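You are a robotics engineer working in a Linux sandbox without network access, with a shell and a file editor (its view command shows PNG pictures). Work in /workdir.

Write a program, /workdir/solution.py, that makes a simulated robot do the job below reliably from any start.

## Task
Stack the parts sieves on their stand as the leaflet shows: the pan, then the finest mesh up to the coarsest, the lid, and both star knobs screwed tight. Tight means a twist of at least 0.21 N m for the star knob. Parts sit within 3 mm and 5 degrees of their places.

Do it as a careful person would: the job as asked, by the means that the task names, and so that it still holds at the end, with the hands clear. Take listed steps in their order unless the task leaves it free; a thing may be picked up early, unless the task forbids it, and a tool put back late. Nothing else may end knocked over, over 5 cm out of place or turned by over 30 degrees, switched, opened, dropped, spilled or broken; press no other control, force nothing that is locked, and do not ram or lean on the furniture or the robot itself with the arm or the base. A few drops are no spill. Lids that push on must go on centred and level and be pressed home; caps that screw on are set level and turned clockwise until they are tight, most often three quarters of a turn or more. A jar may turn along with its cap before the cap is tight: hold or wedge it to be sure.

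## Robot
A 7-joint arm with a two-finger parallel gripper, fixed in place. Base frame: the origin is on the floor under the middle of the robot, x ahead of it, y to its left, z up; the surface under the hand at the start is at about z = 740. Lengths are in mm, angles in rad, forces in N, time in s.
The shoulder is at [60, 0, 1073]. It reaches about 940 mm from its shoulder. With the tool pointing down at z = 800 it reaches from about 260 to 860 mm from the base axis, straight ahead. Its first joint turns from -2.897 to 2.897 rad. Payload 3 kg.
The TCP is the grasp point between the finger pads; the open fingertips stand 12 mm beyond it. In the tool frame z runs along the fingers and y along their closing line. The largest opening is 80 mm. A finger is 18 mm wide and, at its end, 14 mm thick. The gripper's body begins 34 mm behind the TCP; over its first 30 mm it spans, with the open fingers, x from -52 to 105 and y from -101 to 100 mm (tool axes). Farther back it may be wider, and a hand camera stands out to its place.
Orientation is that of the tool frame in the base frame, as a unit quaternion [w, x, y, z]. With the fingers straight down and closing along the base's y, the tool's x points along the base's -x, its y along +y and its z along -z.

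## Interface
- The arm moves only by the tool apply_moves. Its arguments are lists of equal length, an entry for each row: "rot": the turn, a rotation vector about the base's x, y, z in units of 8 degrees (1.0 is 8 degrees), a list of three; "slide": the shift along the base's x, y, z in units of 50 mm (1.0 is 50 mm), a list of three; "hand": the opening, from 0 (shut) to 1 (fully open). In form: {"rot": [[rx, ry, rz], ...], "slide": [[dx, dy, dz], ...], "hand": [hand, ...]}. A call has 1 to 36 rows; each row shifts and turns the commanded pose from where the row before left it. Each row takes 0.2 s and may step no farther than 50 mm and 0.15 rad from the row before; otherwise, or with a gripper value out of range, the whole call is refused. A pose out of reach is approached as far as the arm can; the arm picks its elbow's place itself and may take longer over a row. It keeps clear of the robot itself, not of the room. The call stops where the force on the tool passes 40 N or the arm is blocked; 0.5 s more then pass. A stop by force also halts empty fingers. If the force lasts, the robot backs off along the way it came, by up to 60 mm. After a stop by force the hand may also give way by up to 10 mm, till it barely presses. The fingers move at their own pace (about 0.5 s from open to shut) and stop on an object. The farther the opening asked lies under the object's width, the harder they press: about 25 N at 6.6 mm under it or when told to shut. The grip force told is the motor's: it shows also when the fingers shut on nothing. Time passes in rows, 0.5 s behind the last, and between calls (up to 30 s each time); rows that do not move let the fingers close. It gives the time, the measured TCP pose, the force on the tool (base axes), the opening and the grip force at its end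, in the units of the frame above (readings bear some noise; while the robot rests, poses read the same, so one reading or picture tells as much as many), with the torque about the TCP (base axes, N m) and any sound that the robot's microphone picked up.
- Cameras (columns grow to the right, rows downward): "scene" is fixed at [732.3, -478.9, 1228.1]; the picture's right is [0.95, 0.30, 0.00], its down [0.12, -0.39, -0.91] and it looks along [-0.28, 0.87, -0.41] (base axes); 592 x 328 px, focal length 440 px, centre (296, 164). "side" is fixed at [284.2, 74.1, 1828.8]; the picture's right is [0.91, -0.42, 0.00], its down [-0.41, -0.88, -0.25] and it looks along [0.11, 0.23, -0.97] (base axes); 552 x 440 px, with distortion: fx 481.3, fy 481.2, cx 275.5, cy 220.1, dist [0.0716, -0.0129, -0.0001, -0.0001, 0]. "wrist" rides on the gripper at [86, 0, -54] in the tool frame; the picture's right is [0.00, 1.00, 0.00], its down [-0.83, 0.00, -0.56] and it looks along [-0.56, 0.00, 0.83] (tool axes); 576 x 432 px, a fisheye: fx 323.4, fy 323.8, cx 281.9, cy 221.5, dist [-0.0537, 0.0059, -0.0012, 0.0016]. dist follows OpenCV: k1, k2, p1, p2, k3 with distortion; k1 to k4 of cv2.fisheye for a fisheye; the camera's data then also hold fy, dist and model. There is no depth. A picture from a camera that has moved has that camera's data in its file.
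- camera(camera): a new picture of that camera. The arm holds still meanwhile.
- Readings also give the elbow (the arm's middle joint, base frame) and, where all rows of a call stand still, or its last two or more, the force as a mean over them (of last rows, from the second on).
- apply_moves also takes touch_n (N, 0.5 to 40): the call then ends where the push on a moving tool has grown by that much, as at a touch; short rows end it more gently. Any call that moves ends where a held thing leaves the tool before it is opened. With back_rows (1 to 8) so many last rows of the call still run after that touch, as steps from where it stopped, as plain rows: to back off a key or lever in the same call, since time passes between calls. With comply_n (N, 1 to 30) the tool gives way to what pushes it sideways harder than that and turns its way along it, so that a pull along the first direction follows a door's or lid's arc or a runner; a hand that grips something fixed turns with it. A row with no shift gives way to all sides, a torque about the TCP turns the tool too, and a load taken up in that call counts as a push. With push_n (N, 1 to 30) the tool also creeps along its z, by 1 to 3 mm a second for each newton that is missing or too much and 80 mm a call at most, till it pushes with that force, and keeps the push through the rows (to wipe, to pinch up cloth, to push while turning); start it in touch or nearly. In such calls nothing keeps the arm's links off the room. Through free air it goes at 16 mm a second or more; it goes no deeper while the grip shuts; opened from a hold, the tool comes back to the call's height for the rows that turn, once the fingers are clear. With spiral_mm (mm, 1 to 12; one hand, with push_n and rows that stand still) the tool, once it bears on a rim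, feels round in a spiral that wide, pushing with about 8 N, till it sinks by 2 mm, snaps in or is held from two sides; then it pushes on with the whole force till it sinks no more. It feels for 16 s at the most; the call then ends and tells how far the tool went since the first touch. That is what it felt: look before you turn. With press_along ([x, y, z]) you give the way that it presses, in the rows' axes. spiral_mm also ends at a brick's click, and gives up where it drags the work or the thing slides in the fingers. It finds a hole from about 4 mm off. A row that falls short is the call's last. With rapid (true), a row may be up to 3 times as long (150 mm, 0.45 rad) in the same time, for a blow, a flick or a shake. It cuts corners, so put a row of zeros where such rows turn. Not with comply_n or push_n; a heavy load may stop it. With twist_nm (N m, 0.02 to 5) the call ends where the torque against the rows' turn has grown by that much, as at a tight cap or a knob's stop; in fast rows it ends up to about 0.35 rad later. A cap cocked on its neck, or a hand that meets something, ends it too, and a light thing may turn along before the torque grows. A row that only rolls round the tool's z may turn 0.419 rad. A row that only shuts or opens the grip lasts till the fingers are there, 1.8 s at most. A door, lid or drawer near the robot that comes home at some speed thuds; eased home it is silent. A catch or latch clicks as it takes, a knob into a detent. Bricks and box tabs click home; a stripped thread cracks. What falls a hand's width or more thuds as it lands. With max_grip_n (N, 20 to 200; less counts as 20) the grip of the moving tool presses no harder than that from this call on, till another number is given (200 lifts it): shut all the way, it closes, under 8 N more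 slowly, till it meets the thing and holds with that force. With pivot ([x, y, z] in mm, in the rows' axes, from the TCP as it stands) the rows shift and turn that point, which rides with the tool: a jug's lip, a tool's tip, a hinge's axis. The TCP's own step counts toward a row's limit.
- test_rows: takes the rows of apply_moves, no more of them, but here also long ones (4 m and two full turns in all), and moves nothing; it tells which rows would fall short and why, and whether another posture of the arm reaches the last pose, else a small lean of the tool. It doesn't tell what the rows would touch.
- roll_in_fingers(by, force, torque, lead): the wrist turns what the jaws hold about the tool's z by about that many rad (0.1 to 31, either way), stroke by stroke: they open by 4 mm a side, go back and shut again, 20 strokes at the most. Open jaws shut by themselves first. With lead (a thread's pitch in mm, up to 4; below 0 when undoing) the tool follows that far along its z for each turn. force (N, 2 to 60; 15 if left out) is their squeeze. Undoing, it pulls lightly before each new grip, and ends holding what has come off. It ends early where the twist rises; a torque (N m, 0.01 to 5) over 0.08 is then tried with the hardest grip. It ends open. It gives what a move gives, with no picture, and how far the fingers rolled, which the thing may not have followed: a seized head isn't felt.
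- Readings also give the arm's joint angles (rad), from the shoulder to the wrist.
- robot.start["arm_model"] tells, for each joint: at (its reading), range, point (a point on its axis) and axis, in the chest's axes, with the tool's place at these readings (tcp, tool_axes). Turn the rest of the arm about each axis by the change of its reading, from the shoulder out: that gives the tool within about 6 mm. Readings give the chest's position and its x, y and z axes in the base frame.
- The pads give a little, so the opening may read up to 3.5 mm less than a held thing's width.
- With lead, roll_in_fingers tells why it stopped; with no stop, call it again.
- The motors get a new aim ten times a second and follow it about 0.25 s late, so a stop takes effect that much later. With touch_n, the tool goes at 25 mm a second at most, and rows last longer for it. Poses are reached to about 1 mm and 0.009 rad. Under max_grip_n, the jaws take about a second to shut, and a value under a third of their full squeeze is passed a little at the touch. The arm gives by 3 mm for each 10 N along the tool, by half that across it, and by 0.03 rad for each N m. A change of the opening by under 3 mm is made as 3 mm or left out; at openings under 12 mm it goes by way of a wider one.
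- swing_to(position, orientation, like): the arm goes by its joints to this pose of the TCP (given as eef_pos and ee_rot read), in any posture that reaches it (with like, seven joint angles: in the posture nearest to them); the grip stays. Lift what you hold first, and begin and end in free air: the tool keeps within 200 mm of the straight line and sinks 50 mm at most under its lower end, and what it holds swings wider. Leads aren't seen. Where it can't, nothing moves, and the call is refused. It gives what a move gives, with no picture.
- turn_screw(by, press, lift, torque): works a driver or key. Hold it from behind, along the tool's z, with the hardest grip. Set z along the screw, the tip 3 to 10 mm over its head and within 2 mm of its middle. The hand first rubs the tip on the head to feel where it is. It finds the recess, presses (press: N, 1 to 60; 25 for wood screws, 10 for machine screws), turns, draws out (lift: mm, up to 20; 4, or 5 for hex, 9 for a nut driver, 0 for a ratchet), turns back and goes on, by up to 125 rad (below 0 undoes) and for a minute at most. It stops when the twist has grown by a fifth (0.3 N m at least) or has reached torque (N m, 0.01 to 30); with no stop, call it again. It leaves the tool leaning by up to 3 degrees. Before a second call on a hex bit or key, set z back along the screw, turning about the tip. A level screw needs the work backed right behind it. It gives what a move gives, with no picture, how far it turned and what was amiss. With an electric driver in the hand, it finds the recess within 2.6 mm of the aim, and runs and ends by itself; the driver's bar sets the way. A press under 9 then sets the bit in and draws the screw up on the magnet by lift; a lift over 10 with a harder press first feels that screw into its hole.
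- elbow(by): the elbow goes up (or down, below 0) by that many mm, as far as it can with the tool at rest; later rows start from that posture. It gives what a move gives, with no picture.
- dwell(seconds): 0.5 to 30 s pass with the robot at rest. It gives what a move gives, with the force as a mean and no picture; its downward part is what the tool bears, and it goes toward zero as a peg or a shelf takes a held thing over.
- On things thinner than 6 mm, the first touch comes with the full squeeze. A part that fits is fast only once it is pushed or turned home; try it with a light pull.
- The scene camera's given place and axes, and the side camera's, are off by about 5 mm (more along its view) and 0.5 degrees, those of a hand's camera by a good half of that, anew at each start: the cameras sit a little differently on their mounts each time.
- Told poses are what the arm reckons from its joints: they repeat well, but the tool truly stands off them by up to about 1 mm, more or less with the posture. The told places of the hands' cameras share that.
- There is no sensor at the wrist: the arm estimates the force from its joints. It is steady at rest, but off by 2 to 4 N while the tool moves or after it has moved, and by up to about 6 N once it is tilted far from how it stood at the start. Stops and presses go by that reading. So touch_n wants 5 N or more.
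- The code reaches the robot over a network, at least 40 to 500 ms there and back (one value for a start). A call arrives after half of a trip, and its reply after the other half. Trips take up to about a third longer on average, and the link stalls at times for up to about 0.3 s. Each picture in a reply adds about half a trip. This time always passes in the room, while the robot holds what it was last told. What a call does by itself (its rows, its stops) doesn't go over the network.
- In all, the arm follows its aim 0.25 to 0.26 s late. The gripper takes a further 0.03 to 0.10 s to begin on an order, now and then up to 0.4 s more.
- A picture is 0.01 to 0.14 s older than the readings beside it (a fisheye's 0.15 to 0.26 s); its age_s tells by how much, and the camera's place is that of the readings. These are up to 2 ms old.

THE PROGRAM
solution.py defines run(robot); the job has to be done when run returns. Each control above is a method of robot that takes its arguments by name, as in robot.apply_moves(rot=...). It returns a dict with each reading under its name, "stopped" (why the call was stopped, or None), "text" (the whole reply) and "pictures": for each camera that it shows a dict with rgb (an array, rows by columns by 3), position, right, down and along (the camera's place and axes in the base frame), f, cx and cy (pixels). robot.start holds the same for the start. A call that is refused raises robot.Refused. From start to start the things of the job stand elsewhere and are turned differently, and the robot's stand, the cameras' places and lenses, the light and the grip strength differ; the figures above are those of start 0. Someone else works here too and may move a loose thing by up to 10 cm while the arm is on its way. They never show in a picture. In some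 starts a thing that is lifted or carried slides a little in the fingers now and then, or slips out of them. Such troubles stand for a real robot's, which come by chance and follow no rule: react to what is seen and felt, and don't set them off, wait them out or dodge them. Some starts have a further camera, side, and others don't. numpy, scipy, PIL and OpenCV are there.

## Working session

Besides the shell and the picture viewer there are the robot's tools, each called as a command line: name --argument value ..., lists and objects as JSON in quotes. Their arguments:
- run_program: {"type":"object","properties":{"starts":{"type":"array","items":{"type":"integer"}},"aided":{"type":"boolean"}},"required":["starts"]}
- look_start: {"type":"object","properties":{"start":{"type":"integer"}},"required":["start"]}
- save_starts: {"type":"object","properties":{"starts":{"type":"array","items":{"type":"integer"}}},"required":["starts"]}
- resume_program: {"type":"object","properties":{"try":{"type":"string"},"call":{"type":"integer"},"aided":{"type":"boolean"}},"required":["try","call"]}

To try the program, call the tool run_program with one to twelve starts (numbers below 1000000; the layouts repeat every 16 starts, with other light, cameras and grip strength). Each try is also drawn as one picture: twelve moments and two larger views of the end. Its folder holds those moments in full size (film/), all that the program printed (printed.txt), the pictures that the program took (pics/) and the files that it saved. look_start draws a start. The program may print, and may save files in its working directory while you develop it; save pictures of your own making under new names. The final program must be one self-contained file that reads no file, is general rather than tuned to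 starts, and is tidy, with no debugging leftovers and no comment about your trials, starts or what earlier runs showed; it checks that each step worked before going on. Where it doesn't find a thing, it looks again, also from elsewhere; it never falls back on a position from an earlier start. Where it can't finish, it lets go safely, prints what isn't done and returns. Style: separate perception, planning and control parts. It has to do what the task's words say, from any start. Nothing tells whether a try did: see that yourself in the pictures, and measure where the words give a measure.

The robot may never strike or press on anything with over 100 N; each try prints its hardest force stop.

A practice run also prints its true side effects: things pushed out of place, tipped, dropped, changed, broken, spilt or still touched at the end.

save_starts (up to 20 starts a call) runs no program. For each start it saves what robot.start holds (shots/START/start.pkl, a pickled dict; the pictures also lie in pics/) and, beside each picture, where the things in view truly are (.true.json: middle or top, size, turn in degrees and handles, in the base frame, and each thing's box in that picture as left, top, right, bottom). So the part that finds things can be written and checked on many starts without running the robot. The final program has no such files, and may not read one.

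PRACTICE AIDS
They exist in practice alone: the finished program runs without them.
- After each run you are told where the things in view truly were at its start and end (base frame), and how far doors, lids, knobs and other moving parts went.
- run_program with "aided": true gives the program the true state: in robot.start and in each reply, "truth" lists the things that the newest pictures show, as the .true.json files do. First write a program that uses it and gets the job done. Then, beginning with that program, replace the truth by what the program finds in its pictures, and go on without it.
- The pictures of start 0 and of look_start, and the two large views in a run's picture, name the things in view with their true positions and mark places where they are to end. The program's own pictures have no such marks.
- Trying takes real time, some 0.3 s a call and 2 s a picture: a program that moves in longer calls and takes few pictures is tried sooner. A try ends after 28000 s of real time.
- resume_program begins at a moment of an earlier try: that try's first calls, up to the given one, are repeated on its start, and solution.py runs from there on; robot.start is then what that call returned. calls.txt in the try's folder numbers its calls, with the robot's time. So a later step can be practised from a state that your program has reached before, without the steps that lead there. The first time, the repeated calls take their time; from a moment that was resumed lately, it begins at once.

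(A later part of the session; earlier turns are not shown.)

```bash
cd /workdir; sed -n 88,118p src/b_perception.py; cat src/c_planning.py src/d_control.py
```

```text
        column, row = np.moveaxis(np.clip(pixels, 0, self.size - 1).astype(int), -1, 0)
        return ((pixels > 4) & (pixels < self.size - 5)).all(-1) & (self.image_circle[row, column] > 0)

    def sample(self, pixels):
        pixels = np.clip(pixels, 0, self.size - 1.001)
        column, row = np.moveaxis(pixels.astype(int), -1, 0)
        right, down = np.moveaxis(np.float32(pixels % 1), -1, 0)[..., None]
        upper = self.layers[row, column] * (1 - right) + self.layers[row, column + 1] * right
        lower = self.layers[row + 1, column] * (1 - right) + self.layers[row + 1, column + 1] * right
        return upper * (1 - down) + lower * down

    def colour_at(self, points, colour, known):
        """How much of a colour shows at each point, and whether neither the hand nor a known thing accounts for it."""
        stride = 4
        grid = np.stack(np.meshgrid(*(np.arange(stride / 2, size, stride) for size in self.size)), -1)
        depth, layer = cast([self.hand, *known], self.eye, self.rays(grid.reshape(-1, 2)))
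        depth = ndimage.minimum_filter(np.where(np.isin(layer, (LAYER[colour], LAYER['print'])), 0, depth).reshape(grid.shape[:2]), 3)
        pixels = self.project(points)
        column, row = np.clip(pixels.round(), 0, self.size - 1).astype(int).T
        clear = self.shows(pixels) & (depth[row // stride, column // stride] > norm(points - self.eye, axis=1))
        return self.layers[row, column, LAYER[colour]], clear


def cast(bodies, eye, rays):
    """The distance and the colour layer of what each ray meets first."""
    depth, layer = np.full(len(rays), np.inf), np.full(len(rays), LAYER['background'])
    for shape, pose in bodies:
        origin, local = place(inv(pose), eye), rays @ pose[:3, :3]
        if not (norm(np.cross(local, origin), axis=1) < extent(shape)).any():
            continue
        for solid in shape:


# ======================================================================================================
# Planning: reach, clearance, grasps and routes
# ======================================================================================================

FACING_DOWN = np.diag([-1.0, 1.0, -1.0, 1.0])
MIDDLE_ROLL, ROLL_SPAN = radians(45), radians(152)
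STROKE = radians(300)
CAMERA_SLANT = radians(34)
MOST_LEAN = radians(62)


def bearing(point):
    return heading(point - SHOULDER)


def tool_at(position, yaw, pitch=0.0):
    """The tool pointing down with its camera looking towards `yaw`; a pitch swings the fingers that way."""
    return upright(position, yaw) @ frame(rotvec=(0, -pitch, 0)) @ FACING_DOWN


def drawn_back(tool, distance=70):
    return tool @ frame(-distance * UP)


def viewpoint(mount, target, distance, yaw, slant=CAMERA_SLANT):
    """The tool pose from which the camera has the target in the middle of its picture."""
    tool = tool_at((0, 0, 0), yaw, slant - CAMERA_SLANT)
    return nudged(tool, target - place(tool @ mount, distance * UP))


def split(tool):
    """A tool pose as the arm sees it: radius, bearing, height, roll of the wrist and two angles of lean."""
    angle = bearing(tool[:3, 3])
    ahead = inv(upright(SHOULDER * (1, 1, 0), angle)) @ tool
    lean = swing(-UP, ahead[:3, 2])
    roll = heading(-(frame(rotvec=-lean) @ ahead)[:3, 0])
    return np.array([ahead[0, 3], angle, ahead[2, 3], MIDDLE_ROLL + wrap(roll - MIDDLE_ROLL), *lean[:2]])


def join(radius, angle, height, roll, *lean):
    return upright(SHOULDER * (1, 1, 0), angle) @ frame((radius, 0, height), (*lean, 0)) @ tool_at((0, 0, 0), roll)


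def path(waypoints, pace):
    """The poses that follow the first waypoint on the way through the others, at most `pace` mm apart."""
    poses = []
    for start, end in zip(map(split, waypoints), map(split, waypoints[1:])):
        radius, angle, height, roll, *lean = end - start
        length = norm((radius, angle * max(start[0], end[0]), height))
        count = int(np.ceil(max(length / pace, (abs(angle + roll) + norm(lean)) / 0.13) - 1e-6))
        poses += [join(*values) for values in np.linspace(start, end, count + 1)[1:]]
    return poses


def wrist_of(tool):
    """The middle of the wrist, which lies behind the tool and off its axis towards the shoulder."""
    behind, axis = place(tool, -207 * UP), tool[:3, 2]
    inward = np.cross(axis, np.cross(SHOULDER - behind, axis))
    return behind + 88 * inward / norm(inward)


def within_reach(tool):
    return 300 < norm(wrist_of(tool) - SHOULDER) < 711 and abs(split(tool)[3] - MIDDLE_ROLL) < ROLL_SPAN


def cloud(shape, pose=np.eye(4), spacing=12):
    return place(pose, np.vstack([solid.surface(spacing) for solid in shape]))


def gap_between(points, bodies):
    """How near the points come to the bodies, as far as it matters."""
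    least = 100.0
    for shape, pose in bodies:
        local = place(inv(pose), points)
        local = local[norm(local, axis=1) < extent(shape) + least]
        if len(local):
            least = min(least, *(solid.distance(local).min() for solid in shape))
    return least


class Room:
    """Tells how much room the hand, with its fingers that far apart and what it holds, has among obstacles."""

    def __init__(self, obstacles, opening, load=None):
        self.obstacles = obstacles
        self.hand = cloud(hand_shape(opening))
        self.load = cloud(*load) if load else np.zeros((0, 3))

    def round_hand(self, tool):
        points, wrist = place(tool, self.hand), wrist_of(tool)
        forearm = wrist + np.outer([0, 60, 120], UP / 2 - level(bearing(wrist)))
        return min(gap_between(points, self.obstacles), gap_between(forearm, self.obstacles) - 55,
                   4 * (points[:, 2].min() - TABLE), wrist[2] - TABLE - 60)

    def round_all(self, tool):
        return min(self.round_hand(tool), gap_between(place(tool, self.load), self.obstacles))


def lookouts(world, mount, target, turns, nearest):
    """Tool poses from which the camera has a free view of a target, the closest first."""
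    for distance, turn, slant in itertools.product(nearest * np.array([1, 1.4, 1.9]), turns, radians([30, 10, 50])):
        tool = viewpoint(mount, target, distance, bearing(target) + turn, slant)
        camera = tool @ mount
        if within_reach(tool) and cast(world.bodies(), camera[:3, 3], camera[None, :3, 2])[0][0] > distance - 25:
            yield tool


def ring_grasps():
    """Tool poses in a ring's frame that take it by its wall, each with its cost."""
    for side, pitch in itertools.product(radians(np.arange(0, 360, 15)), (0, 15, -15, 30, -30, 45, -45)):
        yield abs(pitch), tool_at(54 * level(side) + 30 * UP, side - np.pi / 2, radians(pitch))


def lid_grasps():
    """Tool poses in the lid's frame that take it by its handle, best with the camera facing the bar."""
    for yaw, pitch in itertools.product(radians(np.arange(0, 360, 15)), np.arange(-50, 51, 10)):
        yield abs(pitch) + 8 * abs(np.cos(yaw)), tool_at((0, 0, 34 + min(abs(pitch), 40) / 10), yaw, radians(pitch))


def knob_grasps():
    """Tool poses in a knob's frame that take it across its flats or, at a pinch, across two lobes."""
    for yaw, pitch in itertools.product(np.arange(0, 360, 30), np.arange(-180, 180, 10)):
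        yield abs(pitch) + yaw % 60, tool_at((0, 0, 12 + 3 * np.cos(radians(pitch))), radians(yaw), radians(pitch))


def opening_for(name):
    return KINDS[name].width + (16 if name in KNOBS else 26)


def strain(tool):
    """How far a tool pose takes the arm towards the ends of its range."""
    _, _, _, roll, _, lean = split(tool)
    return 3 * abs(roll - MIDDLE_ROLL) + max(0, norm(wrist_of(tool) - SHOULDER) - 670) / 4 + 30 * max(0, -lean - 0.5)


def grasps(world, name):
    """Tool poses that can take a part as it lies, the best first."""
    part, room = world.body(name), Room(world.obstacles(name), opening_for(name))
    options = []
    for cost, grasp in knob_grasps() if name in KNOBS else lid_grasps() if name == 'lid' else ring_grasps():
        tool = part.pose @ grasp
        if -tool[2, 2] > np.cos(MOST_LEAN) and within_reach(tool):
            rises = (0, 4, 8) if name in KNOBS else (0,)
            options += [(cost + strain(tool) + 2 * rise, nudged(tool, rise * UP)) for rise in rises]
    cramped = [(cost + extra, least, tool) for cost, tool in options for extra, least in ((0, 10), (9, 4))]
    for _, least, tool in sorted(cramped, key=lambda option: option[0]):
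        way_in = (tool @ frame(-back * UP) for back in (0, 25, 50, 75))
        if all(room.round_hand(pose) > least for pose in way_in) and gap_between(place(tool, room.hand), [part]) > 0:
            yield tool


def lift_for(world, name):
    """How far to lift a part that has just been taken, for it to pass over the other loose ones."""
    tops = [cloud(*world.body(other))[:, 2].max() for other in world.loose() if other in world.poses and other != name]
    return max(20, max(tops, default=0) + 13 - cloud(*world.body(name))[:, 2].min())


def resting_poses(world, tool, grip, room):
    """Tool poses that put the held part on a vacant place on the table, as nearly upright as the hand allows."""
    def resting(angle, spot, yaw):
        pose = upright(spot, yaw) @ inv(grip)
        upwards = swing(pose[:3, 2], -UP)
        pose = nudged(pose, rotvec=upwards * min(1, angle / (norm(upwards) + 1e-9)), about=spot)
        return nudged(pose, (TABLE - place(pose, room.load)[:, 2].min()) * UP)

    spots = sorted(world.first_places, key=lambda spot: abs(norm((spot - SHOULDER)[:2]) - 560) + norm(spot - tool[:3, 3]) / 3)
    for angle, spot in itertools.product(radians(np.arange(0, 150, 10)), spots):
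        poses = [resting(angle, spot, yaw) for yaw in radians(np.arange(0, 360, 30))]
        poses = [pose for pose in poses if -pose[2, 2] > np.cos(MOST_LEAN) and within_reach(pose) and strain(pose) < 8]
        for pose in sorted(poses, key=lambda pose: norm(split(pose)[3:] - split(tool)[3:]))[:4]:
            if room.round_hand(pose) > 4 and gap_between(place(pose, room.load), room.obstacles) > 25:
                yield pose


def seat_of(world, name):
    """The pose in which a part belongs.

    A ring's lies between the stand's axis and the ring below it; a knob's is the tip of the nearest free rod.
    """
    stand, layer = world.poses['stand'], PARTS.index(name)
    if name in KNOBS:
        tips = [stand @ frame((x, 0, ROD_HEIGHT - THREAD_START)) for x in (ROD_OFFSET, -ROD_OFFSET)]
        taken = [world.poses[knob] for knob in KNOBS if knob in world.stacked and knob != name]
        free = [tip for tip in tips if all(norm((tip - knob)[:2, 3]) > ROD_OFFSET for knob in taken)]
        return min(free, key=lambda tip: norm((tip - world.poses[name])[:2, 3]))
    seat = stand @ frame((PAN_SEAT + layer * (RING_HEIGHT - SPIGOT)) * UP)
    if name in RINGS and layer:
        seat[:2, 3] = (seat[:2, 3] + world.poses[PARTS[layer - 1]][:2, 3]) / 2
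    return seat


def in_place(world, name):
    pose, seat = world.poses[name], seat_of(world, name)
    offset = (pose - seat)[:3, 3]
    note('offset', name, offset, np.degrees(tilt(pose)))
    if name in KNOBS:
        return norm(offset[:2]) < 4 and -THREAD_END - 4 < offset[2] < 3 and tilt(pose) < 0.25
    askew = name == 'lid' and abs(wrap(heading(pose[:3, 0]) - heading(seat[:3, 0]), np.pi)) > radians(3)
    return norm(offset[:2]) < 2.8 and abs(offset[2]) < 3 and tilt(pose) < radians(2.5) and not askew


def seating_poses(world, name, grip):
    """Tool poses that put the held part on its seat, in the turns that the part allows, the best first."""
    seat = seat_of(world, name)
    turns = radians((0, 180) if name == 'lid' else np.arange(0, 360, 10))
    tools = [tool for tool in (seat @ frame(rotvec=turn * UP) @ inv(grip) for turn in turns) if within_reach(tool)]
    if name in RINGS:
        return sorted(tools, key=lambda tool: place(inv(seat), tool[:3, 3])[1] + 4 * strain(tool))
    if name in KNOBS:
        return sorted((tool for tool in tools if -tool[2, 2] > np.cos(0.4)), key=lambda tool: abs(split(tool)[3] - np.pi / 2))
    return sorted(tools, key=strain)


def lined_up(world, name, tool, grip):
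    """The tool pose that puts the held part on its seat with the least turn."""
    seat = seat_of(world, name)
    turn = heading((tool @ grip)[:3, 0]) - heading(seat[:3, 0])
    if name == 'lid':
        turn -= wrap(turn, np.pi)
    return seat @ frame(rotvec=turn * UP) @ inv(grip)


def screwing_pose(knob):
    """The tool across the flats of a knob on its rod, with the wrist wound back for a long stroke."""
    wound = bearing(knob[:3, 3]) + MIDDLE_ROLL + STROKE / 2
    return tool_at(knob[:3, 3] + 15 * UP, wound - (wound - heading(knob[:3, 0])) % (np.pi / 3))


def stroke_left(tool):
    """How far the wrist can still turn clockwise."""
    return split(tool)[3] - MIDDLE_ROLL + STROKE / 2


def routes(start, goal, room, stops=()):
    """Clear ways from one tool pose to another, the shortest and lowest first, with up to two of the stops.

    They rise out of a tight place first, and come closer to things than usual only at their ends.
    """
    def at_height(tool, height):
        return nudged(tool, (height - tool[2, 3]) * UP)

    def effort(route):
        points = np.array([tool[:3, 3] for tool in route])
        return norm(np.diff(points, axis=0), axis=1) @ (1 + (points[1:, 2] - TABLE) / 100)

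    def clear(first, second):
        key = first.tobytes() + second.tobytes()
        if key not in checked:
            least = min([12, *(gap - 1 for end, gap in ends if np.allclose(end, first) or np.allclose(end, second))])
            checked[key] = all(within_reach(tool) and room.round_all(tool) > least for tool in path([first, second], 25))
        return checked[key]

    start = next((tool for tool in (nudged(start, rise * UP) for rise in range(0, 260, 15)) if room.round_all(tool) > 6), start)
    ends = [(end, room.round_all(end)) for end in (start, goal)]
    low, checked = start[2, 3], {}
    options = [] if stops else [[start, goal]]
    chains = [chain for count in (0, 1, 2) for chain in itertools.permutations(stops, count)]
    for chain, high in itertools.product(chains, max(low, goal[2, 3]) + np.array([0, 40, 80, 130, 200])):
        options.append([start, *(at_height(tool, high) for tool in (start, *chain, goal)), goal])
        if chain:
            options.append([start, at_height(chain[0], low), *(at_height(tool, high) for tool in (*chain, goal)), goal])
    return (route for route in sorted(options, key=effort) if all(map(clear, route, route[1:])))


def stops_round_stand(world, goal, grip):
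    """Copies of a tool pose that have what is held beside the stand or before it, clear of the rods."""
    middle = (goal @ grip)[:3, 3]
    spots = place(world.poses['stand'], [(x, y, 0) for x in (-210, 210) for y in (-80, 40)] + [(0, -80, 0)])
    return [nudged(goal, (spot - middle) * (1, 1, 0)) for spot in spots]


# ======================================================================================================
# Control: the arm, its fingers and its camera
# ======================================================================================================

WIDEST = 80.0
MOST_ROWS = 36
TRAVEL, SLOW, CREEP, FEEL = 45.0, 15.0, 4.0, 2.0  # mm a row
SPIN, TURN = 0.41, 0.14  # rad a row


class Setback(Exception):
    """A step did not work; it may on another attempt."""


class Arm:
    def __init__(self, robot):
        self.robot, self.reading = robot, robot.start
        self.aim, self.opening = self.pose, WIDEST
        self.idle_twists = [0.0]
        picture = robot.start['pictures']['wrist']
        axes = Rotation.from_matrix(np.transpose([picture['right'], picture['down'], picture['along']]))
        self.mount = inv(self.pose) @ frame(picture['position'], axes.as_rotvec())

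    @property
    def pose(self):
        return frame(self.reading['eef_pos'], Rotation.from_quat(np.roll(self.reading['ee_rot'], -1)).as_rotvec())

    @property
    def gap(self):
        return self.reading['finger_gap']

    @property
    def twist(self):
        """The torque against a clockwise turn, less what the arm has lately read with its fingers open."""
        return self.reading['moment'][2] - np.median(self.idle_twists[-15:])

    def rows(self, poses):
        pairs = list(zip([self.aim, *poses], poses))
        return dict(slide=[((end - start)[:3, 3] / 50).tolist() for start, end in pairs],
                    rot=[(turn_between(start, end) / radians(8)).tolist() for start, end in pairs],
                    hand=[self.opening / WIDEST] * len(poses))

    def take_reading(self, reply):
        """Keeps a reply's readings, and starts the next move from where the tool is if it has left its aim."""
        self.reading = reply
        if self.opening:
            self.idle_twists.append(reply['moment'][2])
        astray = norm((self.pose - self.aim)[:3, 3]) > 1.5 or norm(turn_between(self.pose, self.aim)) > 0.016
        if astray or reply['stopped']:
            self.aim = self.pose

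    def follow(self, poses, **feel):
        """Runs through the poses. Tells whether the touch or twist asked for in `feel` ended the move."""
        for first in range(0, len(poses), MOST_ROWS):
            part = poses[first:first + MOST_ROWS]
            try:
                reply = self.robot.apply_moves(**self.rows(part), **feel)
            except self.robot.Refused as refusal:
                raise Setback(f'a move was refused: {refusal}') from refusal
            self.aim = part[-1]
            self.take_reading(reply)
            if 'out of reach' in reply['text']:
                raise Setback('a pose was out of reach')
            if reply['stopped']:
                if feel and 'asked' in reply['stopped'] or 'touch_n' in feel and 'limit' in reply['stopped']:
                    return True
                raise Setback(reply['stopped'])
        return False

    def move(self, *waypoints, pace=TRAVEL, **feel):
        return self.follow([*path([self.aim, *waypoints], pace), waypoints[-1]], **feel)

    def can_move(self, *waypoints):
        poses = path([self.aim, *waypoints], TRAVEL)
        poses = poses[::-1][::len(poses) // MOST_ROWS + 1][::-1]
        return not poses or 'would fall short' not in self.robot.test_rows(**self.rows(poses))

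    def shift(self, offset, **options):
        return self.move(nudged(self.aim, offset), **options)

    def adjust(self, goal):
        """A short move that brings the tool's measured pose to the goal."""
        self.move(goal @ inv(self.pose) @ self.aim, pace=SLOW)

    def set_fingers(self, opening):
        self.opening = opening
        self.follow([self.aim])

    def turn(self, angle, pace, about=None, **feel):
        """Turns the tool clockwise about the vertical through its own point or another, `pace` rad a row."""
        angles = np.linspace(0, angle, int(abs(angle) / pace) + 2)[1:]
        return self.follow([nudged(self.aim, rotvec=-turned * UP, about=about) for turned in angles], **feel)

    def look(self):
        picture = self.robot.camera(camera='wrist')['pictures']['wrist']
        return View(picture, Body(hand_shape(self.gap), self.pose), self.mount)
```

```bash
cd /workdir; cat src/e_job.py; cat dev/wrap.py; ls runs | tail -30
```

```text
# ======================================================================================================
# The job
# ======================================================================================================

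MOST_SETBACKS, MOST_IN_VAIN = 40, 4
TIGHT, TWIST_NOISE, TWIST_LIMIT = 0.21, 0.1, 0.45  # N m: what the job asks for, the readings' error, and a stroke's stop


class Job:
    def __init__(self, robot):
        self.arm, self.world = Arm(robot), World()
        self.at_work = None  # the part that the present step is about
        self.held, self.grip = None, None  # the part in the fingers, and its pose in the tool frame
        self.twists = {}  # what each knob has taken once it was tight
        self.in_vain = 0  # setbacks since a part was last in the fingers
        self.confirmed = False

    # ---- moving

    def room(self):
        obstacles = self.world.obstacles(self.held)
        if self.held:
            return Room(obstacles, self.arm.gap, Body(KINDS[self.held].shape, self.grip))
        if self.at_work and self.at_work not in self.world.poses:
            obstacles.append(Body(HEAP, self.world.poses['stand']))
        return Room(obstacles, self.arm.opening)

    def travel(self, goals, approach=lambda goal: goal):
        """Goes to the approach of the first goal that has a clear way, and gives that goal, if there is one."""
        room = self.room()
        for goal in itertools.islice(goals, 20):
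            near = approach(goal)
            stops = stops_round_stand(self.world, near, self.grip) if self.held else ()
            route = next(routes(self.arm.aim, near, room, stops), None) if room.round_all(near) > 3 else None
            if route and self.arm.can_move(*route, goal):
                self.arm.move(*route)
                return goal
        return None

    def back_off(self):
        """Lets go and draws the hand out along the fingers."""
        self.held = None
        self.arm.set_fingers(min(max(self.arm.opening, self.arm.gap + 16), WIDEST))
        self.arm.move(drawn_back(self.arm.aim), pace=SLOW)

    # ---- looking

    def overview(self, angle):
        target = SHOULDER * (1, 1, 0) + 620 * level(angle) + TABLE * UP
        self.travel([viewpoint(self.arm.mount, target, 480, angle, radians(15))])
        return self.arm.look()

    def overviews(self, middle):
        turns = radians([-28, 0, 28]) * (1 if bearing(self.arm.aim[:3, 3]) < middle else -1)
        return [self.overview(middle + turn) for turn in turns]

    def calibrate(self, stand, views):
        """Fits the stand and the camera's seat on the hand together. Tells whether they agree."""
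        for view in views:
            view.pose = view.hand.pose @ self.arm.mount
        found = fit([Body(STAND, stand)], views, RESTING, (), WIDE + FINE, MOUNT)
        note('calibrate', found)
        if found.support > SURE:
            self.arm.mount = inv(views[0].hand.pose) @ views[0].pose
            self.world.move_stand(found.pose)
        return found.support > SURE

    def survey(self):
        """Finds the stand, calibrates the camera on it and notes where the other things are."""
        arm, world = self.arm, self.world
        for angle in bearing(arm.pose[:3, 3]) + radians([0, -25, 25, -50, 50]):
            views = [self.overview(angle)]
            found = search_table(KINDS['stand'], views, [], search_top(views))
            if found.support > LIKELY:
                middle = bearing(found.pose[:3, 3])
                views = self.overviews(middle)
                if self.calibrate(found.pose, views):
                    break
        else:
            raise Setback('the stand was not found')
        world.table = search_top(views)
        leaflet = search_leaflet(world.poses['stand'], views, world.bodies())
        if leaflet.support > LIKELY:
            world.poses['leaflet'] = leaflet.pose
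        close = []
        for turn in radians([-80, 0, 90, 170]):
            self.travel([tool_at(world.poses['stand'][:3, 3] + 260 * UP - 40 * level(middle), middle + turn)])
            close.append(arm.look())
        self.calibrate(world.poses['stand'], views + close)
        world.first_places = [world.poses[name][:3, 3] for name in PARTS if world.see_part(name, views, LIKELY)]

    def close_views(self, spot, distance):
        """Looks at a place from two sides, as far as the hand can get there."""
        return [self.arm.look() for turns in radians([(-30, -70, 0), (70, 110, 150)])
                if self.travel(lookouts(self.world, self.arm.mount, spot, turns, distance)) is not None]

    def search(self, name):
        """Looks for a lost part all over the table, and checks on the other things meanwhile."""
        world, tried = self.world, []
        middle = bearing(world.poses['stand'][:3, 3])
        views = self.overviews(middle)
        world.see_stand(views)
        for other in world.loose():
            if other != name:
                world.see_part(other, views, LIKELY)
        for places in ([], [(0, 110, 0), (-150, 110, 0), (150, 110, 0)], [(-450, 0, 0), (450, 0, 0), (0, -130, 0)]):
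            for spot in places:
                views += self.close_views(place(world.poses['stand'], spot), 330)
            spots = world.spots_for(name, views)
            note('spots', [('%.2f' % spot.score, spot.place.round()) for spot in spots[:6]])
            fresh = (spot.place for spot in spots if all(norm(spot.place - old) > 40 for old in tried))
            for spot in itertools.islice(fresh, 3):
                tried.append(spot)
                if world.see_tumbled(name, spot, self.close_views(spot, 140 + extent(KINDS[name].shape)) or views):
                    return
        raise Setback(f'the {name} was not found')

    def see_held(self):
        """Measures how the part sits in the fingers. Gives the view."""
        view = self.arm.look()
        part = Body(KINDS[self.held].shape, view.hand.pose @ self.grip)
        found = track([part], [view], IN_HAND, self.world.bodies(self.held))
        note('held', self.held, found._replace(pose=inv(part.pose) @ found.pose))
        if found.support < LIKELY or not self.has_hold_of(self.held):
            raise Setback(f'the {self.held} is not in the fingers as it should be')
        self.world.poses[self.held], self.grip = found.pose, inv(view.hand.pose) @ found.pose
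        return view

    def has_hold_of(self, name):
        return -3 < self.arm.gap - KINDS[name].width < 6

    # ---- handling

    def take(self, name, grasp):
        """Moves the open fingers round a part and shuts them."""
        if self.arm.move(grasp, pace=CREEP, touch_n=8):
            raise Setback(f'the fingers met something on their way to the {name}')
        self.arm.set_fingers(0)
        if not self.has_hold_of(name):
            raise Setback(f'the fingers missed the {name}')

    def pick(self, name):
        arm, world = self.arm, self.world
        arm.opening = opening_for(name)
        for _ in range(4):
            before = world.poses[name]
            planned = self.travel(grasps(world, name), drawn_back)
            if planned is None:
                raise Setback(f'there is no room to take the {name}')
            if not world.see_part(name, [arm.look()]):
                raise Setback(f'the {name} is not where it was')
            grasp = world.poses[name] @ inv(before) @ planned
            if norm((grasp - planned)[:3, 3]) < 5 and norm(turn_between(grasp, planned)) < 0.15:
                break
        else:
            raise Setback(f'the {name} cannot be made out well enough')
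        arm.move(drawn_back(grasp), drawn_back(grasp, 35), pace=SLOW)
        self.take(name, grasp)
        self.held, self.grip, self.in_vain = name, inv(grasp) @ world.poses[name], 0
        arm.shift(lift_for(world, name) * UP, pace=SLOW)
        self.see_held()

    def set_down(self):
        """Puts the held part on a vacant place or, if there is no way to one, on whatever is under it."""
        arm, room = self.arm, self.room()
        self.travel(resting_poses(self.world, arm.aim, self.grip, room), lambda tool: nudged(tool, 15 * UP))
        arm.shift((TABLE - 3 - place(arm.pose, room.load)[:, 2].min()) * UP, pace=FEEL, touch_n=6)
        self.world.poses[self.held] = arm.pose @ self.grip
        self.back_off()

    def carry(self):
        """Brings the held part over its place."""
        room, height = self.room(), 45 if self.held == 'lid' else 20
        goals = (tool for tool in seating_poses(self.world, self.held, self.grip) if room.round_hand(tool) > 1)
        if self.travel(goals, lambda tool: nudged(tool, height * UP)) is None:
            raise Setback(f'the {self.held} has to be taken another way')

    def line_up(self):
        """Looks at the held part and the stand, and brings the part right over its place. Gives the pose that seats it."""
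        arm = self.arm
        for _ in range(3):
            if not self.world.see_stand([self.see_held()]):
                break
            tool = lined_up(self.world, self.held, arm.pose, self.grip)
            if norm((tool - arm.pose)[:2, 3]) < 12:
                arm.adjust(nudged(tool, (arm.pose[2, 3] - tool[2, 3]) * UP))
                return tool
            self.carry()
        raise Setback('the stand is not where it was')

    def lower(self):
        """Lowers the held part on to its place. Tells whether it touched."""
        tool = self.line_up()
        touched = self.arm.shift((tool[2, 3] - 5 - self.arm.pose[2, 3]) * UP, pace=FEEL, touch_n=6)
        note('depth', self.arm.pose[:3, 3] - tool[:3, 3])
        return touched

    def seat(self):
        """Puts the held ring or lid into its place."""
        arm, height = self.arm, self.arm.aim[2, 3]
        for _ in range(4):
            self.lower()
            self.see_held()
            if in_place(self.world, self.held):
                return
            arm.shift((height - arm.aim[2, 3]) * UP, pace=SLOW)
        raise Setback(f'the {self.held} does not go in')

    def catch_thread(self):
        """Turns the held knob on the tip of its rod. Tells whether it then withstands a pull."""
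        arm, poses = self.arm, self.world.poses
        name, self.held = self.held, None  # should this go wrong, the knob must be let go rather than lifted
        seat, before = seat_of(self.world, name), stroke_left(arm.aim)
        arm.turn(min(before, np.pi), TURN, (arm.aim @ self.grip)[:3, 3], push_n=5, twist_nm=TWIST_LIMIT)
        arm.aim = arm.pose
        height = min(seat[2, 3], poses[name][2, 3]) - THREAD_PITCH * (before - stroke_left(arm.pose)) / (2 * np.pi)
        poses[name] = upright((*seat[:2, 3], height), heading((arm.pose @ self.grip)[:3, 0]))
        caught = arm.shift(6 * UP, pace=FEEL, touch_n=6)
        self.held = name
        return caught

    def set_on_rod(self):
        """Puts the held knob on its rod and starts its thread."""
        above = self.arm.aim
        for _ in range(4):
            if self.lower() and self.catch_thread():
                return
            self.arm.move(nudged(self.arm.aim, (above[2, 3] - self.arm.aim[2, 3]) * UP), above)
        raise Setback(f'the thread of the {self.held} does not catch')

    def resume_on_rod(self, name):
        """Starts the thread of a knob that was found on its rod."""
        self.world.poses[name][:2, 3] = seat_of(self.world, name)[:2, 3]
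        self.go_to_knob(name)
        self.take(name, screwing_pose(self.world.poses[name]))
        self.held, self.grip = name, inv(self.arm.aim) @ self.world.poses[name]
        if not self.catch_thread():
            self.arm.shift(15 * UP, pace=SLOW)
            self.set_on_rod()

    def release(self):
        """Lets go of the held part, and makes sure that it stays in its place."""
        world, name = self.world, self.held
        self.back_off()
        view = self.arm.look()
        world.see_stand([view])
        reckoned = world.poses[name]
        if not (world.see_part(name, [view], freedom=FREE) and in_place(world, name)):
            raise Setback(f'the {name} does not sit in its place')
        if name in KNOBS:
            world.poses[name] = reckoned

    def install(self, name):
        self.at_work = name
        if name not in self.world.poses:
            self.search(name)
        if not in_place(self.world, name):
            self.pick(name)
            self.carry()
            self.set_on_rod() if name in KNOBS else self.seat()
            self.release()
        elif name in KNOBS:
            self.resume_on_rod(name)
            self.release()
        self.world.stacked.append(name)

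    # ---- screwing

    def go_to_knob(self, name):
        self.at_work, self.arm.opening = name, opening_for(name)
        if self.travel([screwing_pose(self.world.poses[name])], drawn_back) is None:
            raise Setback(f'there is no way to the {name}')
        if not self.world.see_stand([self.arm.look()]):
            raise Setback('the stand is not where it was')
        self.arm.move(drawn_back(screwing_pose(self.world.poses[name]), 20), pace=SLOW)

    def turn_knob(self, name, angle, pace, **feel):
        """Turns a knob in the fingers, after taking it anew if the wrist needs that. Tells whether it resisted."""
        arm, world = self.arm, self.world
        if not self.has_hold_of(name) or stroke_left(arm.aim) < min(angle, 1):
            tool = screwing_pose(world.poses[name])
            arm.set_fingers(opening_for(name))
            arm.turn(stroke_left(arm.aim) - stroke_left(tool), SPIN)
            self.take(name, tool)
        before = stroke_left(arm.pose)
        resisted = arm.turn(min(angle, stroke_left(arm.aim)), pace, **feel)
        turned = before - stroke_left(arm.pose)
        world.poses[name] = nudged(world.poses[name], -THREAD_PITCH * turned / (2 * np.pi) * UP, -turned * UP)
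        return resisted

    def feel_tight(self, name, most_steps):
        """Turns a knob on in small steps, and tells whether it is felt to take more than the twist asked for.

        That takes one high reading or several fair ones, since the fingers slide over a tight knob's lobes.
        """
        excess = []
        for _ in range(most_steps):
            self.turn_knob(name, 0.13, TURN)
            note('twist', name, round(self.arm.twist, 2))
            excess.append(max(0, self.arm.twist - TIGHT))
            if excess[-1] > 0.7 * TWIST_NOISE and sum(excess) > 3.5 * TWIST_NOISE:
                self.twists[name] = TIGHT + max(excess)
                return True
        return False

    def run_down(self, name):
        """Screws a knob down in long strokes until it is almost on the lid."""
        def turn_left():
            return 2 * np.pi * (self.world.poses[name][2, 3] - (TABLE + ROD_HEIGHT - THREAD_END)) / THREAD_PITCH

        if turn_left() > 0.5:
            self.go_to_knob(name)
            while turn_left() > 0.1:
                if self.turn_knob(name, turn_left(), SPIN, twist_nm=TWIST_LIMIT) and self.feel_tight(name, 10):
                    break
            note('screwed', name, TABLE + ROD_HEIGHT - self.world.poses[name][2, 3])
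            self.back_off()

    def screw_home(self):
        """Runs both knobs down, then tightens them by turns until neither has come loose again."""
        for name in KNOBS[::-1]:
            self.run_down(name)
        results = []
        for name in itertools.cycle(KNOBS):
            self.twists.pop(name, None)
            self.go_to_knob(name)
            results.append(self.feel_tight(name, 36))
            self.back_off()
            if results[-3:] == [True] * 3:
                return
            if results.count(False) > 8:
                raise Setback(f'the {name} does not get tight')

    # ---- the whole

    def check_stack(self):
        """Looks at the finished stack from two sides. Tells whether the lid and the knobs sit as they should."""
        world, self.at_work = self.world, None
        views = self.close_views(world.poses['lid'][:3, 3] + 45 * UP, 240)
        return bool(views) and world.see_stand(views) and all(
            world.see_part(name, views, freedom=FREE) and in_place(world, name) for name in ('lid', *KNOBS))

    def recover(self):
        """Frees the hand after a setback, and forgets what was known of the part in question."""
        try:
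            if self.held:
                self.arm.set_fingers(0)
            if self.held and self.has_hold_of(self.held):
                self.set_down()
            else:
                self.back_off()
        except Setback as setback:
            print(f'While letting go: {setback}.')
            self.held = None
        self.world.forget(self.at_work)
        self.twists.pop(self.at_work, None)

    def work(self):
        for _ in range(MOST_SETBACKS):
            try:
                if not self.world.first_places:
                    self.survey()
                for name in self.world.loose():
                    self.install(name)
                self.screw_home()
                self.confirmed = self.check_stack()
                return
            except Setback as setback:
                print(f'Setback: {setback}.')
                self.recover()
            self.in_vain += 1
            if self.in_vain > MOST_IN_VAIN:
                return

    def report(self):
        missing = [f'the {name} is not in its place' for name in self.world.loose()]
        missing += [f'the {name} is not tight' for name in KNOBS if name in self.world.stacked and name not in self.twists]
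        if missing or not self.confirmed:
            print('Not done: ' + '; '.join(missing or ['the finished stack does not look as it should']) + '.')
        else:
            print('Done. The knobs took ' + ' and '.join(f'{twist:.2f}' for twist in self.twists.values()) + ' N m.')


def run(robot):
    job = Job(robot)
    job.work()
    job.report()


import time as _time, pickle as _pickle, builtins as _b
_out = open('trace.txt', 'w')
_t0 = _time.time()
def trace(*a): _b.print('%4.0f' % (_time.time() - _t0), *a, file=_out, flush=True)
def print(*a): _b.print(*a); trace(*a)
np.set_printoptions(suppress=True, precision=2, linewidth=200)
def note(*a):
    trace('   ', *[('%.2f/%d' % x[1:] + (' p %s yaw %.1f tilt %s' % (x.pose[:3, 3], np.degrees(heading(x.pose[:3, 0])), np.degrees(x.pose[:2, 2])) if x.pose is not None else '')) if isinstance(x, Fit) else x for x in a])
class _Spy:
    def __init__(s, robot):
        s._r = robot; s.start = robot.start; s.Refused = robot.Refused; s.log = [('start', {}, robot.start)]
    def __getattr__(s, name):
        def call(**kw):
            r = getattr(s._r, name)(**kw); s.log.append((name, kw, r))
            n = len(s.log) - 1
            if name == 'camera': trace('#%d pic %d' % (n, sum(x[0] == 'camera' for x in s.log) - 1), *[(t['name'][:9], t['centre'][:2], t['foot_top_z'][0], t['yaw'], t['tilt']) for t in r.get('truth', []) if norm(np.subtract(t['centre'], r['pictures']['wrist']['position'])) < 190])
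            elif name == 'test_rows': trace('#%d test %s' % (n, r['text'][:160].replace('\n', ' '))) if 'would fall short' in r else 0
            else: trace('#%d %s %s %s -> t %.1f %s F %s M %s gap %.1f/%.0f %s' % (n, name[:5], len(kw.get('rot', [])), {k: v for k, v in kw.items() if k not in ('rot', 'slide', 'hand')} or '', r['clock'], r['eef_pos'], r['ft_force'], r['moment'], r['finger_gap'], r['grasp_force'], (r['stopped'] or '')[:70]), [x[:150] for x in r['text'].split('\n') if x.split(':')[0] in ('fingers rolled', 'strokes') or 'sound' in x or 'heard' in x or 'reach' in x or 'spiral' in x] or '')
            return r
        return call
_run = run
def run(robot):
    spy = _Spy(robot)
    try: _run(spy)
    finally: _pickle.dump(spy.log, open('log.pkl', 'wb'))
018_start3
018_start8
018_start9
019_start1
020_start1
021_start1
022_start0
022_start13
022_start3
022_start9
023_start10
023_start12
023_start13
023_start14
023_start3
023_start5
023_start8
023_start9
024_start1
024_start10
024_start11
024_start12
024_start15
024_start2
024_start3
024_start4
024_start5
024_start6
024_start7
024_start8
```

```bash
cd /workdir; for s in 1 2 3 4 5 6 7 8 10 11 12 15; do echo "== $s"; cat runs/024_start$s/printed.txt | cut -c1-200; done; ls runs/024_start2
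```

```text
== 1
Done. The knobs took 0.40 and 0.40 N m.
== 2
Setback: the fingers met something on their way to the first knob.
Done. The knobs took 0.34 and 0.35 N m.
== 3
Done. The knobs took 0.40 and 0.65 N m.
== 4
Setback: stopped in row 5: the held thing left the tool; the commanded pose is now the measured one.
Setback: stopped in row 5: the held thing left the tool; the commanded pose is now the measured one.
Setback: stopped in row 12: the held thing left the tool; the commanded pose is now the measured one.
Done. The knobs took 0.42 and 0.86 N m.
== 5
Done. The knobs took 0.34 and 0.64 N m.
== 6
Setback: stopped in row 6: the held thing left the tool; the commanded pose is now the measured one.
Done. The knobs took 0.40 and 0.53 N m.
== 7
Done. The knobs took 0.47 and 0.58 N m.
== 8
Setback: the first knob has to be taken another way.
Setback: the first knob has to be taken another way.
Done. The knobs took 0.50 and 0.61 N m.
== 10
Setback: stopped in row 14: the held thing left the tool; the commanded pose is now the measured one.
Setback: stopped in row 8: the held thing left the tool; the commanded pose is now the measured one.
Done. The knobs took 0.57 and 0.35 N m.
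== 11
Done. The knobs took 0.51 and 0.42 N m.
== 12
Done. The knobs took 0.49 and 0.57 N m.
== 15
Done. The knobs took 0.51 and 0.36 N m.
calls.txt
film
film.png
log.pkl
pics
printed.txt
solution.py
trace.txt
```

```bash
cd /workdir; grep -n "twist \|Setback\|screwed" runs/024_start2/trace.txt | awk '{ $1=""; print }' | sed 's/twist//; s/ knob//' | tr '\n' ';' | sed 's/; */;/g' | cut -c1-6000
```

```text
 470 screwed second 8.299682993473652;578 screwed first 8.301243706320179;602  first 0.02;606  first 0.01;610  first 0.01;614  first -0.02;619  first 0.0;623  first 0.0;627  first -0.02;631  first 0.11;635  first 0.0;638  first -0.01;642  first 0.04;646  first 0.06;650  first 0.03;653  first 0.06;657  first 0.03;660  first 0.0;664  first 0.07;667  first 0.01;671  first 0.03;674  first 0.0;678  first -0.04;681  first -0.08;685  first 0.04;691  first 0.04;694  first 0.21;698  first 0.32;702  first 0.28;705  first 0.28;708  first 0.1;711  first 0.06;714  first -0.01;717  first -0.01;721  first 0.28;724  first 0.05;736  first -0.05;739  first 0.17;766  second 0.05;769  second 0.0;773  second 0.11;776  second 0.06;780  second 0.09;784  second 0.17;787  second 0.21;790  second 0.17;794  second 0.22;797  second 0.15;801  second 0.24;804  second 0.11;808  second 0.18;812  second 0.26;815  second 0.19;818  second 0.25;822  second 0.36;825  second 0.25;828  second 0.13;831  second 0.09;835  second 0.02;837  second -0.12;840  second 0.29;863  first 0.16;866  first -0.03;869  first 0.08;872  first 0.29;875  first 0.15;877  first 0.17;880  first -0.03;883  first 0.11;886  first 0.26;889  first 0.24;892  first 0.1;895  first 0.02;898  first 0.15;900  first 0.26;903  first 0.21;906  first 0.18;908  first 0.03;911  first 0.2;914  first 0.14;917  first 0.14;920  first -0.09;923  first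 -0.14;926  first 0.1;929  first 0.21;932  first 0.11;935  first 0.15;938  first -0.21;941  first 0.26;944  first 0.21;947  first 0.16;949  first 0.08;952  first -0.15;954  first 0.22;957  first 0.13;959  first 0.04;962  first 0.0;994  second 0.18;997  second 0.21;second 0.09;second -0.04;second 0.37;second 0.27;second 0.28;second 0.14;second 0.09;second 0.4;first 0.22;first 0.12;first 0.05;first -0.05;first 0.19;first 0.17;first 0.18;first -0.07;first 0.16;first 0.14;first 0.1;first 0.0;first -0.07;first 0.04;first 0.19;first 0.08;first 0.13;first -0.02;first 0.31;first 0.15;first 0.12;first -0.11;first -0.11;first 0.24;first 0.08;first 0.1;first 0.0;first 0.02;first 0.23;first 0.16;first 0.12;first 0.03;first -0.05;first 0.19;first 0.08;first -0.13;second 0.12;second -0.02;second 0.04;second 0.32;second 0.28;second 0.04;second 0.05;second -0.11;second 0.17;second 0.01;second 0.1;second 0.11;second 0.0;second 0.4;Setback: the fingers met something on their way to the first.;first -0.05;first 0.0;first -0.02;first 0.31;first 0.17;first 0.14;first 0.02;first 0.12;first 0.25;first 0.17;first 0.11;first -0.05;first 0.25;first 0.21;first 0.17;first 0.03;first -0.05;first 0.3;first 0.2;first 0.06;first -0.11;first -0.06;first 0.26;first 0.23;first 0.26;first 0.13;first -0.07;first 0.28;second 0.21;second 0.33;second 0.27;second 0.28;second 0.05;second 0.21;second 0.34;first 0.04;first -0.28;first 0.21;first 0.21;first 0.12;first 0.14;first -0.24;first 0.34;first 0.16;first 0.07;first -0.08;first -0.12;first 0.21;first 0.13;first 0.04;first -0.02;first -0.02;first 0.35;first 0.21;first 0.23;first 0.02;first 0.17;first 0.2;first 0.14;first 0.12;first 0.06;first 0.19;first 0.27;first 0.18;first -0.06;first -0.17;first 0.26;first 0.29;
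```

```bash
cd /workdir; grep -n "Setback" runs/024_start2/trace.txt; awk 'NR>=1' runs/024_start2/trace.txt | grep -n "" | sed -n '/Setback/=' ; L=$(grep -n "Setback" runs/024_start2/trace.txt | head -1 | cut -d: -f1); sed -n "$((L-40)),$((L+30))p" runs/024_start2/trace.txt | cut -c1-260
```

```text
681:1235 Setback: the fingers met something on their way to the first knob.
681
1170 #438 apply 1  -> t 687.8 [453.9, 392.4, 935.9] F [-1.6, -0.6, -1.4] M [0.12, -0.12, -0.03] gap 43.9/0  
1172 #439 apply 6 {'touch_n': 8} -> t 689.8 [454.3, 393.5, 915.4] F [-0.1, -0.5, -0.3] M [0.05, 0.07, -0.01] gap 43.9/0  
1176 #440 apply 1  -> t 691.4 [454.2, 392.7, 915.6] F [-1.6, -2.0, 1.4] M [0.02, 0.14, 0.01] gap 28.7/22  
1178 #441 apply 1  -> t 692.4 [454.3, 392.4, 915.6] F [-0.2, -1.2, -1.3] M [0.08, -0.02, 0.09] gap 28.9/22  
1178     twist second knob 0.12
1182 #442 apply 1  -> t 693.4 [454.6, 392.2, 915.3] F [-0.8, -5.0, -0.1] M [0.06, -0.09, -0.05] gap 28.3/22  
1182     twist second knob -0.02
1185 #443 apply 1  -> t 694.4 [454.3, 392.0, 915.3] F [-0.2, -2.3, 0.0] M [0.19, -0.04, 0.01] gap 27.7/22  
1185     twist second knob 0.04
1188 #444 apply 1  -> t 695.3 [453.8, 392.1, 915.2] F [0.4, -3.0, -2.5] M [-0.03, 0.02, 0.29] gap 27.9/22  
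1188     twist second knob 0.32
1192 #445 apply 1  -> t 696.4 [453.6, 392.0, 915.2] F [-3.8, -4.8, -0.3] M [0.18, -0.04, 0.25] gap 28.7/22  
1192     twist second knob 0.28
1195 #446 apply 1  -> t 697.3 [454.0, 391.0, 915.3] F [-1.2, -4.8, -0.1] M [-0.06, 0.04, 0.01] gap 28.9/22  
1195     twist second knob 0.04
1198 #447 apply 1  -> t 698.3 [453.2, 391.6, 915.3] F [-1.6, -3.1, -0.2] M [0.06, 0.05, 0.02] gap 28.7/22  
1198     twist second knob 0.05
1201 #448 apply 1  -> t 699.3 [452.9, 391.6, 915.3] F [-3.3, -7.3, 0.4] M [0.11, -0.2, -0.14] gap 27.9/21  
1201     twist second knob -0.11
1204 #449 apply 1  -> t 700.3 [452.9, 392.2, 915.2] F [-6.5, -6.9, 1.0] M [0.27, -0.22, 0.14] gap 28.1/22  
1204     twist second knob 0.17
1208 #450 apply 1  -> t 701.2 [452.7, 392.7, 915.0] F [-3.7, -4.7, 0.0] M [0.12, 0.2, -0.02] gap 28.9/22  
1208     twist second knob 0.01
1211 #451 apply 1  -> t 702.3 [452.3, 392.9, 915.1] F [-6.1, -3.8, -0.9] M [0.02, 0.0, 0.07] gap 28.9/22  
1211     twist second knob 0.1
1214 #452 apply 1  -> t 703.2 [452.4, 393.2, 915.1] F [-5.3, -2.7, -1.0] M [0.0, -0.1, 0.08] gap 28.7/22  
1214     twist second knob 0.11
1217 #453 apply 1  -> t 704.2 [452.3, 393.4, 915.0] F [-4.9, -1.4, -0.6] M [-0.04, 0.05, -0.03] gap 27.9/22  
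1217     twist second knob 0.0
1220 #454 apply 1  -> t 705.2 [452.4, 393.1, 915.0] F [-5.8, -3.4, 0.5] M [-0.03, 0.04, 0.37] gap 28.1/22  
1220     twist second knob 0.4
1223 #455 apply 1  -> t 706.9 [452.4, 393.2, 915.1] F [0.1, -0.4, -0.6] M [0.0, 0.08, 0.03] gap 44.1/0  
1224 #456 apply 6  -> t 708.9 [454.5, 392.9, 985.0] F [-0.1, -0.1, -2.0] M [0.02, 0.04, -0.08] gap 44.1/0  
1227 #458 apply 20  -> t 713.9 [560.6, 282.6, 983.9] F [-1.4, 0.5, -0.8] M [0.02, -0.06, -0.12] gap 44.1/0  
1228 #459 pic 51 ('blue siev', [506.0, 338.0], 882.0, -46.0, 0) ('star knob', [559.0, 281.0], 901.0, -65.0, 0)
1228     stand 0.71/631 p [505.97 337.59 740.  ] yaw -47.1 tilt [0. 0.]
1230 #460 apply 5  -> t 716.5 [560.6, 282.3, 933.6] F [-0.7, -1.5, -0.3] M [0.25, -0.01, -0.04] gap 44.1/0  
1230 #461 apply 1  -> t 717.5 [560.6, 282.4, 933.8] F [-0.7, -1.6, -0.3] M [0.27, 0.0, -0.03] gap 44.1/0  
1231 #462 apply 1  -> t 718.4 [560.5, 282.4, 933.7] F [-0.9, -1.1, -0.6] M [0.25, -0.03, -0.04] gap 44.1/0  
1235 #463 apply 7 {'touch_n': 8} -> t 720.8 [559.7, 281.7, 913.0] F [0.4, 0.0, 0.3] M [0.11, 0.12, -0.08] gap 44.1/0 stopped in row 7: the force on the tool changed by as much as was aske 
1235 Setback: the fingers met something on their way to the first knob.
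1239 #464 apply 1  -> t 722.0 [559.6, 281.8, 913.0] F [0.0, 0.2, -0.2] M [0.06, 0.13, -0.1] gap 60.1/0  
1242 #465 apply 6  -> t 723.9 [559.6, 281.0, 982.9] F [-0.3, -0.3, -1.2] M [0.02, 0.01, -0.08] gap 60.1/0  
1247 #467 apply 32  -> t 731.5 [611.9, 89.1, 1122.8] F [-0.1, 0.1, -1.5] M [-0.09, 0.22, -0.01] gap 60.1/0  
1248 #468 pic 52
1249 #470 apply 8  -> t 734.7 [505.8, 338.0, 1122.8] F [-0.7, -0.9, -0.3] M [0.08, 0.07, -0.02] gap 60.1/0  
1250 #471 pic 53
1253 #473 apply 8  -> t 738.0 [294.6, 508.1, 1122.4] F [-0.1, 0.2, -1.3] M [0.0, 0.02, 0.05] gap 60.1/0  
1254 #474 pic 54
1254     stand 0.68/979 p [505.48 337.19 740.  ] yaw -46.1 tilt [0. 0.]
1255     spots [('0.22', array([557., 278., 929.]))]
1258 #476 apply 12  -> t 743.1 [556.9, 278.0, 1010.3] F [-0.9, -0.3, -1.3] M [0.02, -0.1, -0.04] gap 60.1/0  
1259 #477 pic 55 ('blue siev', [506.0, 338.0], 882.0, -46.0, 0) ('star knob', [559.0, 281.0], 901.0, -65.0, 0)
1263 #479 apply 16  -> t 747.9 [556.9, 278.5, 1010.5] F [-1.8, -1.2, -0.4] M [0.12, -0.18, 0.02] gap 60.1/0  
1264 #480 pic 56 ('star knob', [559.0, 281.0], 901.0, -65.0, 0)
1272     tumbled first knob [556.66 278.19 929.  ] 2 0.00/0 0.84/158 p [558.67 281.05 900.86] yaw -5.5 tilt [1.28 2.18]
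1272     offset first knob [-0.18 -0.63 -7.44] 2.527686128163923
1278 #482 apply 12  -> t 759.9 [559.3, 281.0, 986.0] F [0.2, -1.3, -1.8] M [0.13, 0.05, 0.04] gap 44.1/0  
1279 #483 pic 57 ('star knob', [559.0, 281.0], 901.0, -65.0, 0)
1279     stand 0.82/362 p [506.08 337.9  740.  ] yaw -46.9 tilt [0. 0.]
1280 #484 apply 5  -> t 762.3 [559.7, 280.8, 936.0] F [-1.2, 0.3, -2.0] M [-0.02, -0.08, -0.02] gap 44.1/0  
1281 #485 apply 6 {'touch_n': 8} -> t 764.3 [559.4, 281.1, 916.2] F [0.2, -1.2, -0.7] M [0.16, 0.13, -0.01] gap 44.1/0  
1284 #486 apply 1  -> t 766.0 [559.5, 281.6, 916.3] F [-0.1, -1.1, -0.3] M [0.31, 0.1, 0.18] gap 28.7/22  
1307 #487 apply 23 {'push_n': 5, 'twist_nm': 0.45} -> t 774.6 [560.4, 281.0, 913.3] F [1.2, -1.0, 3.5] M [0.08, -0.01, 0.14] gap 28.9/22  
1312 #488 apply 4 {'touch_n': 6} -> t 776.3 [560.3, 280.8, 913.3] F [-0.3, -1.4, -0.9] M [0.17, -0.03, 0.01] gap 28.7/22 stopped in row 4: the force on the tool changed by as much as was aske 
1314 #489 apply 1  -> t 777.4 [560.3, 280.8, 913.3] F [-0.7, -0.9, -1.3] M [0.05, -0.05, -0.08] gap 44.7/0  
1316 #490 apply 6  -> t 779.4 [559.6, 280.6, 983.3] F [-1.0, -0.3, -1.1] M [0.11, -0.09, 0.02] gap 44.7/0  
1317 #491 pic 58 ('red coars', [506.0, 337.0], 850.0, 33.0, 0) ('blue siev', [506.0, 338.0], 882.0, -47.0, 0) ('star knob', [453.0, 393.0], 901.0, 48.0, 0) ('star knob', [559.0, 281.0], 901.0, -66.0, 0)
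1322     stand 0.61/263 p [505.46 337.51 740.  ] yaw -47.0 tilt [0. 0.]
1322     see first knob 0.78/96 p [557.52 280.61 901.42] yaw 175.3 tilt [2.42 0.34]
1322     offset first knob [-0.43 -0.57 -6.88] 2.4395469971568264
```

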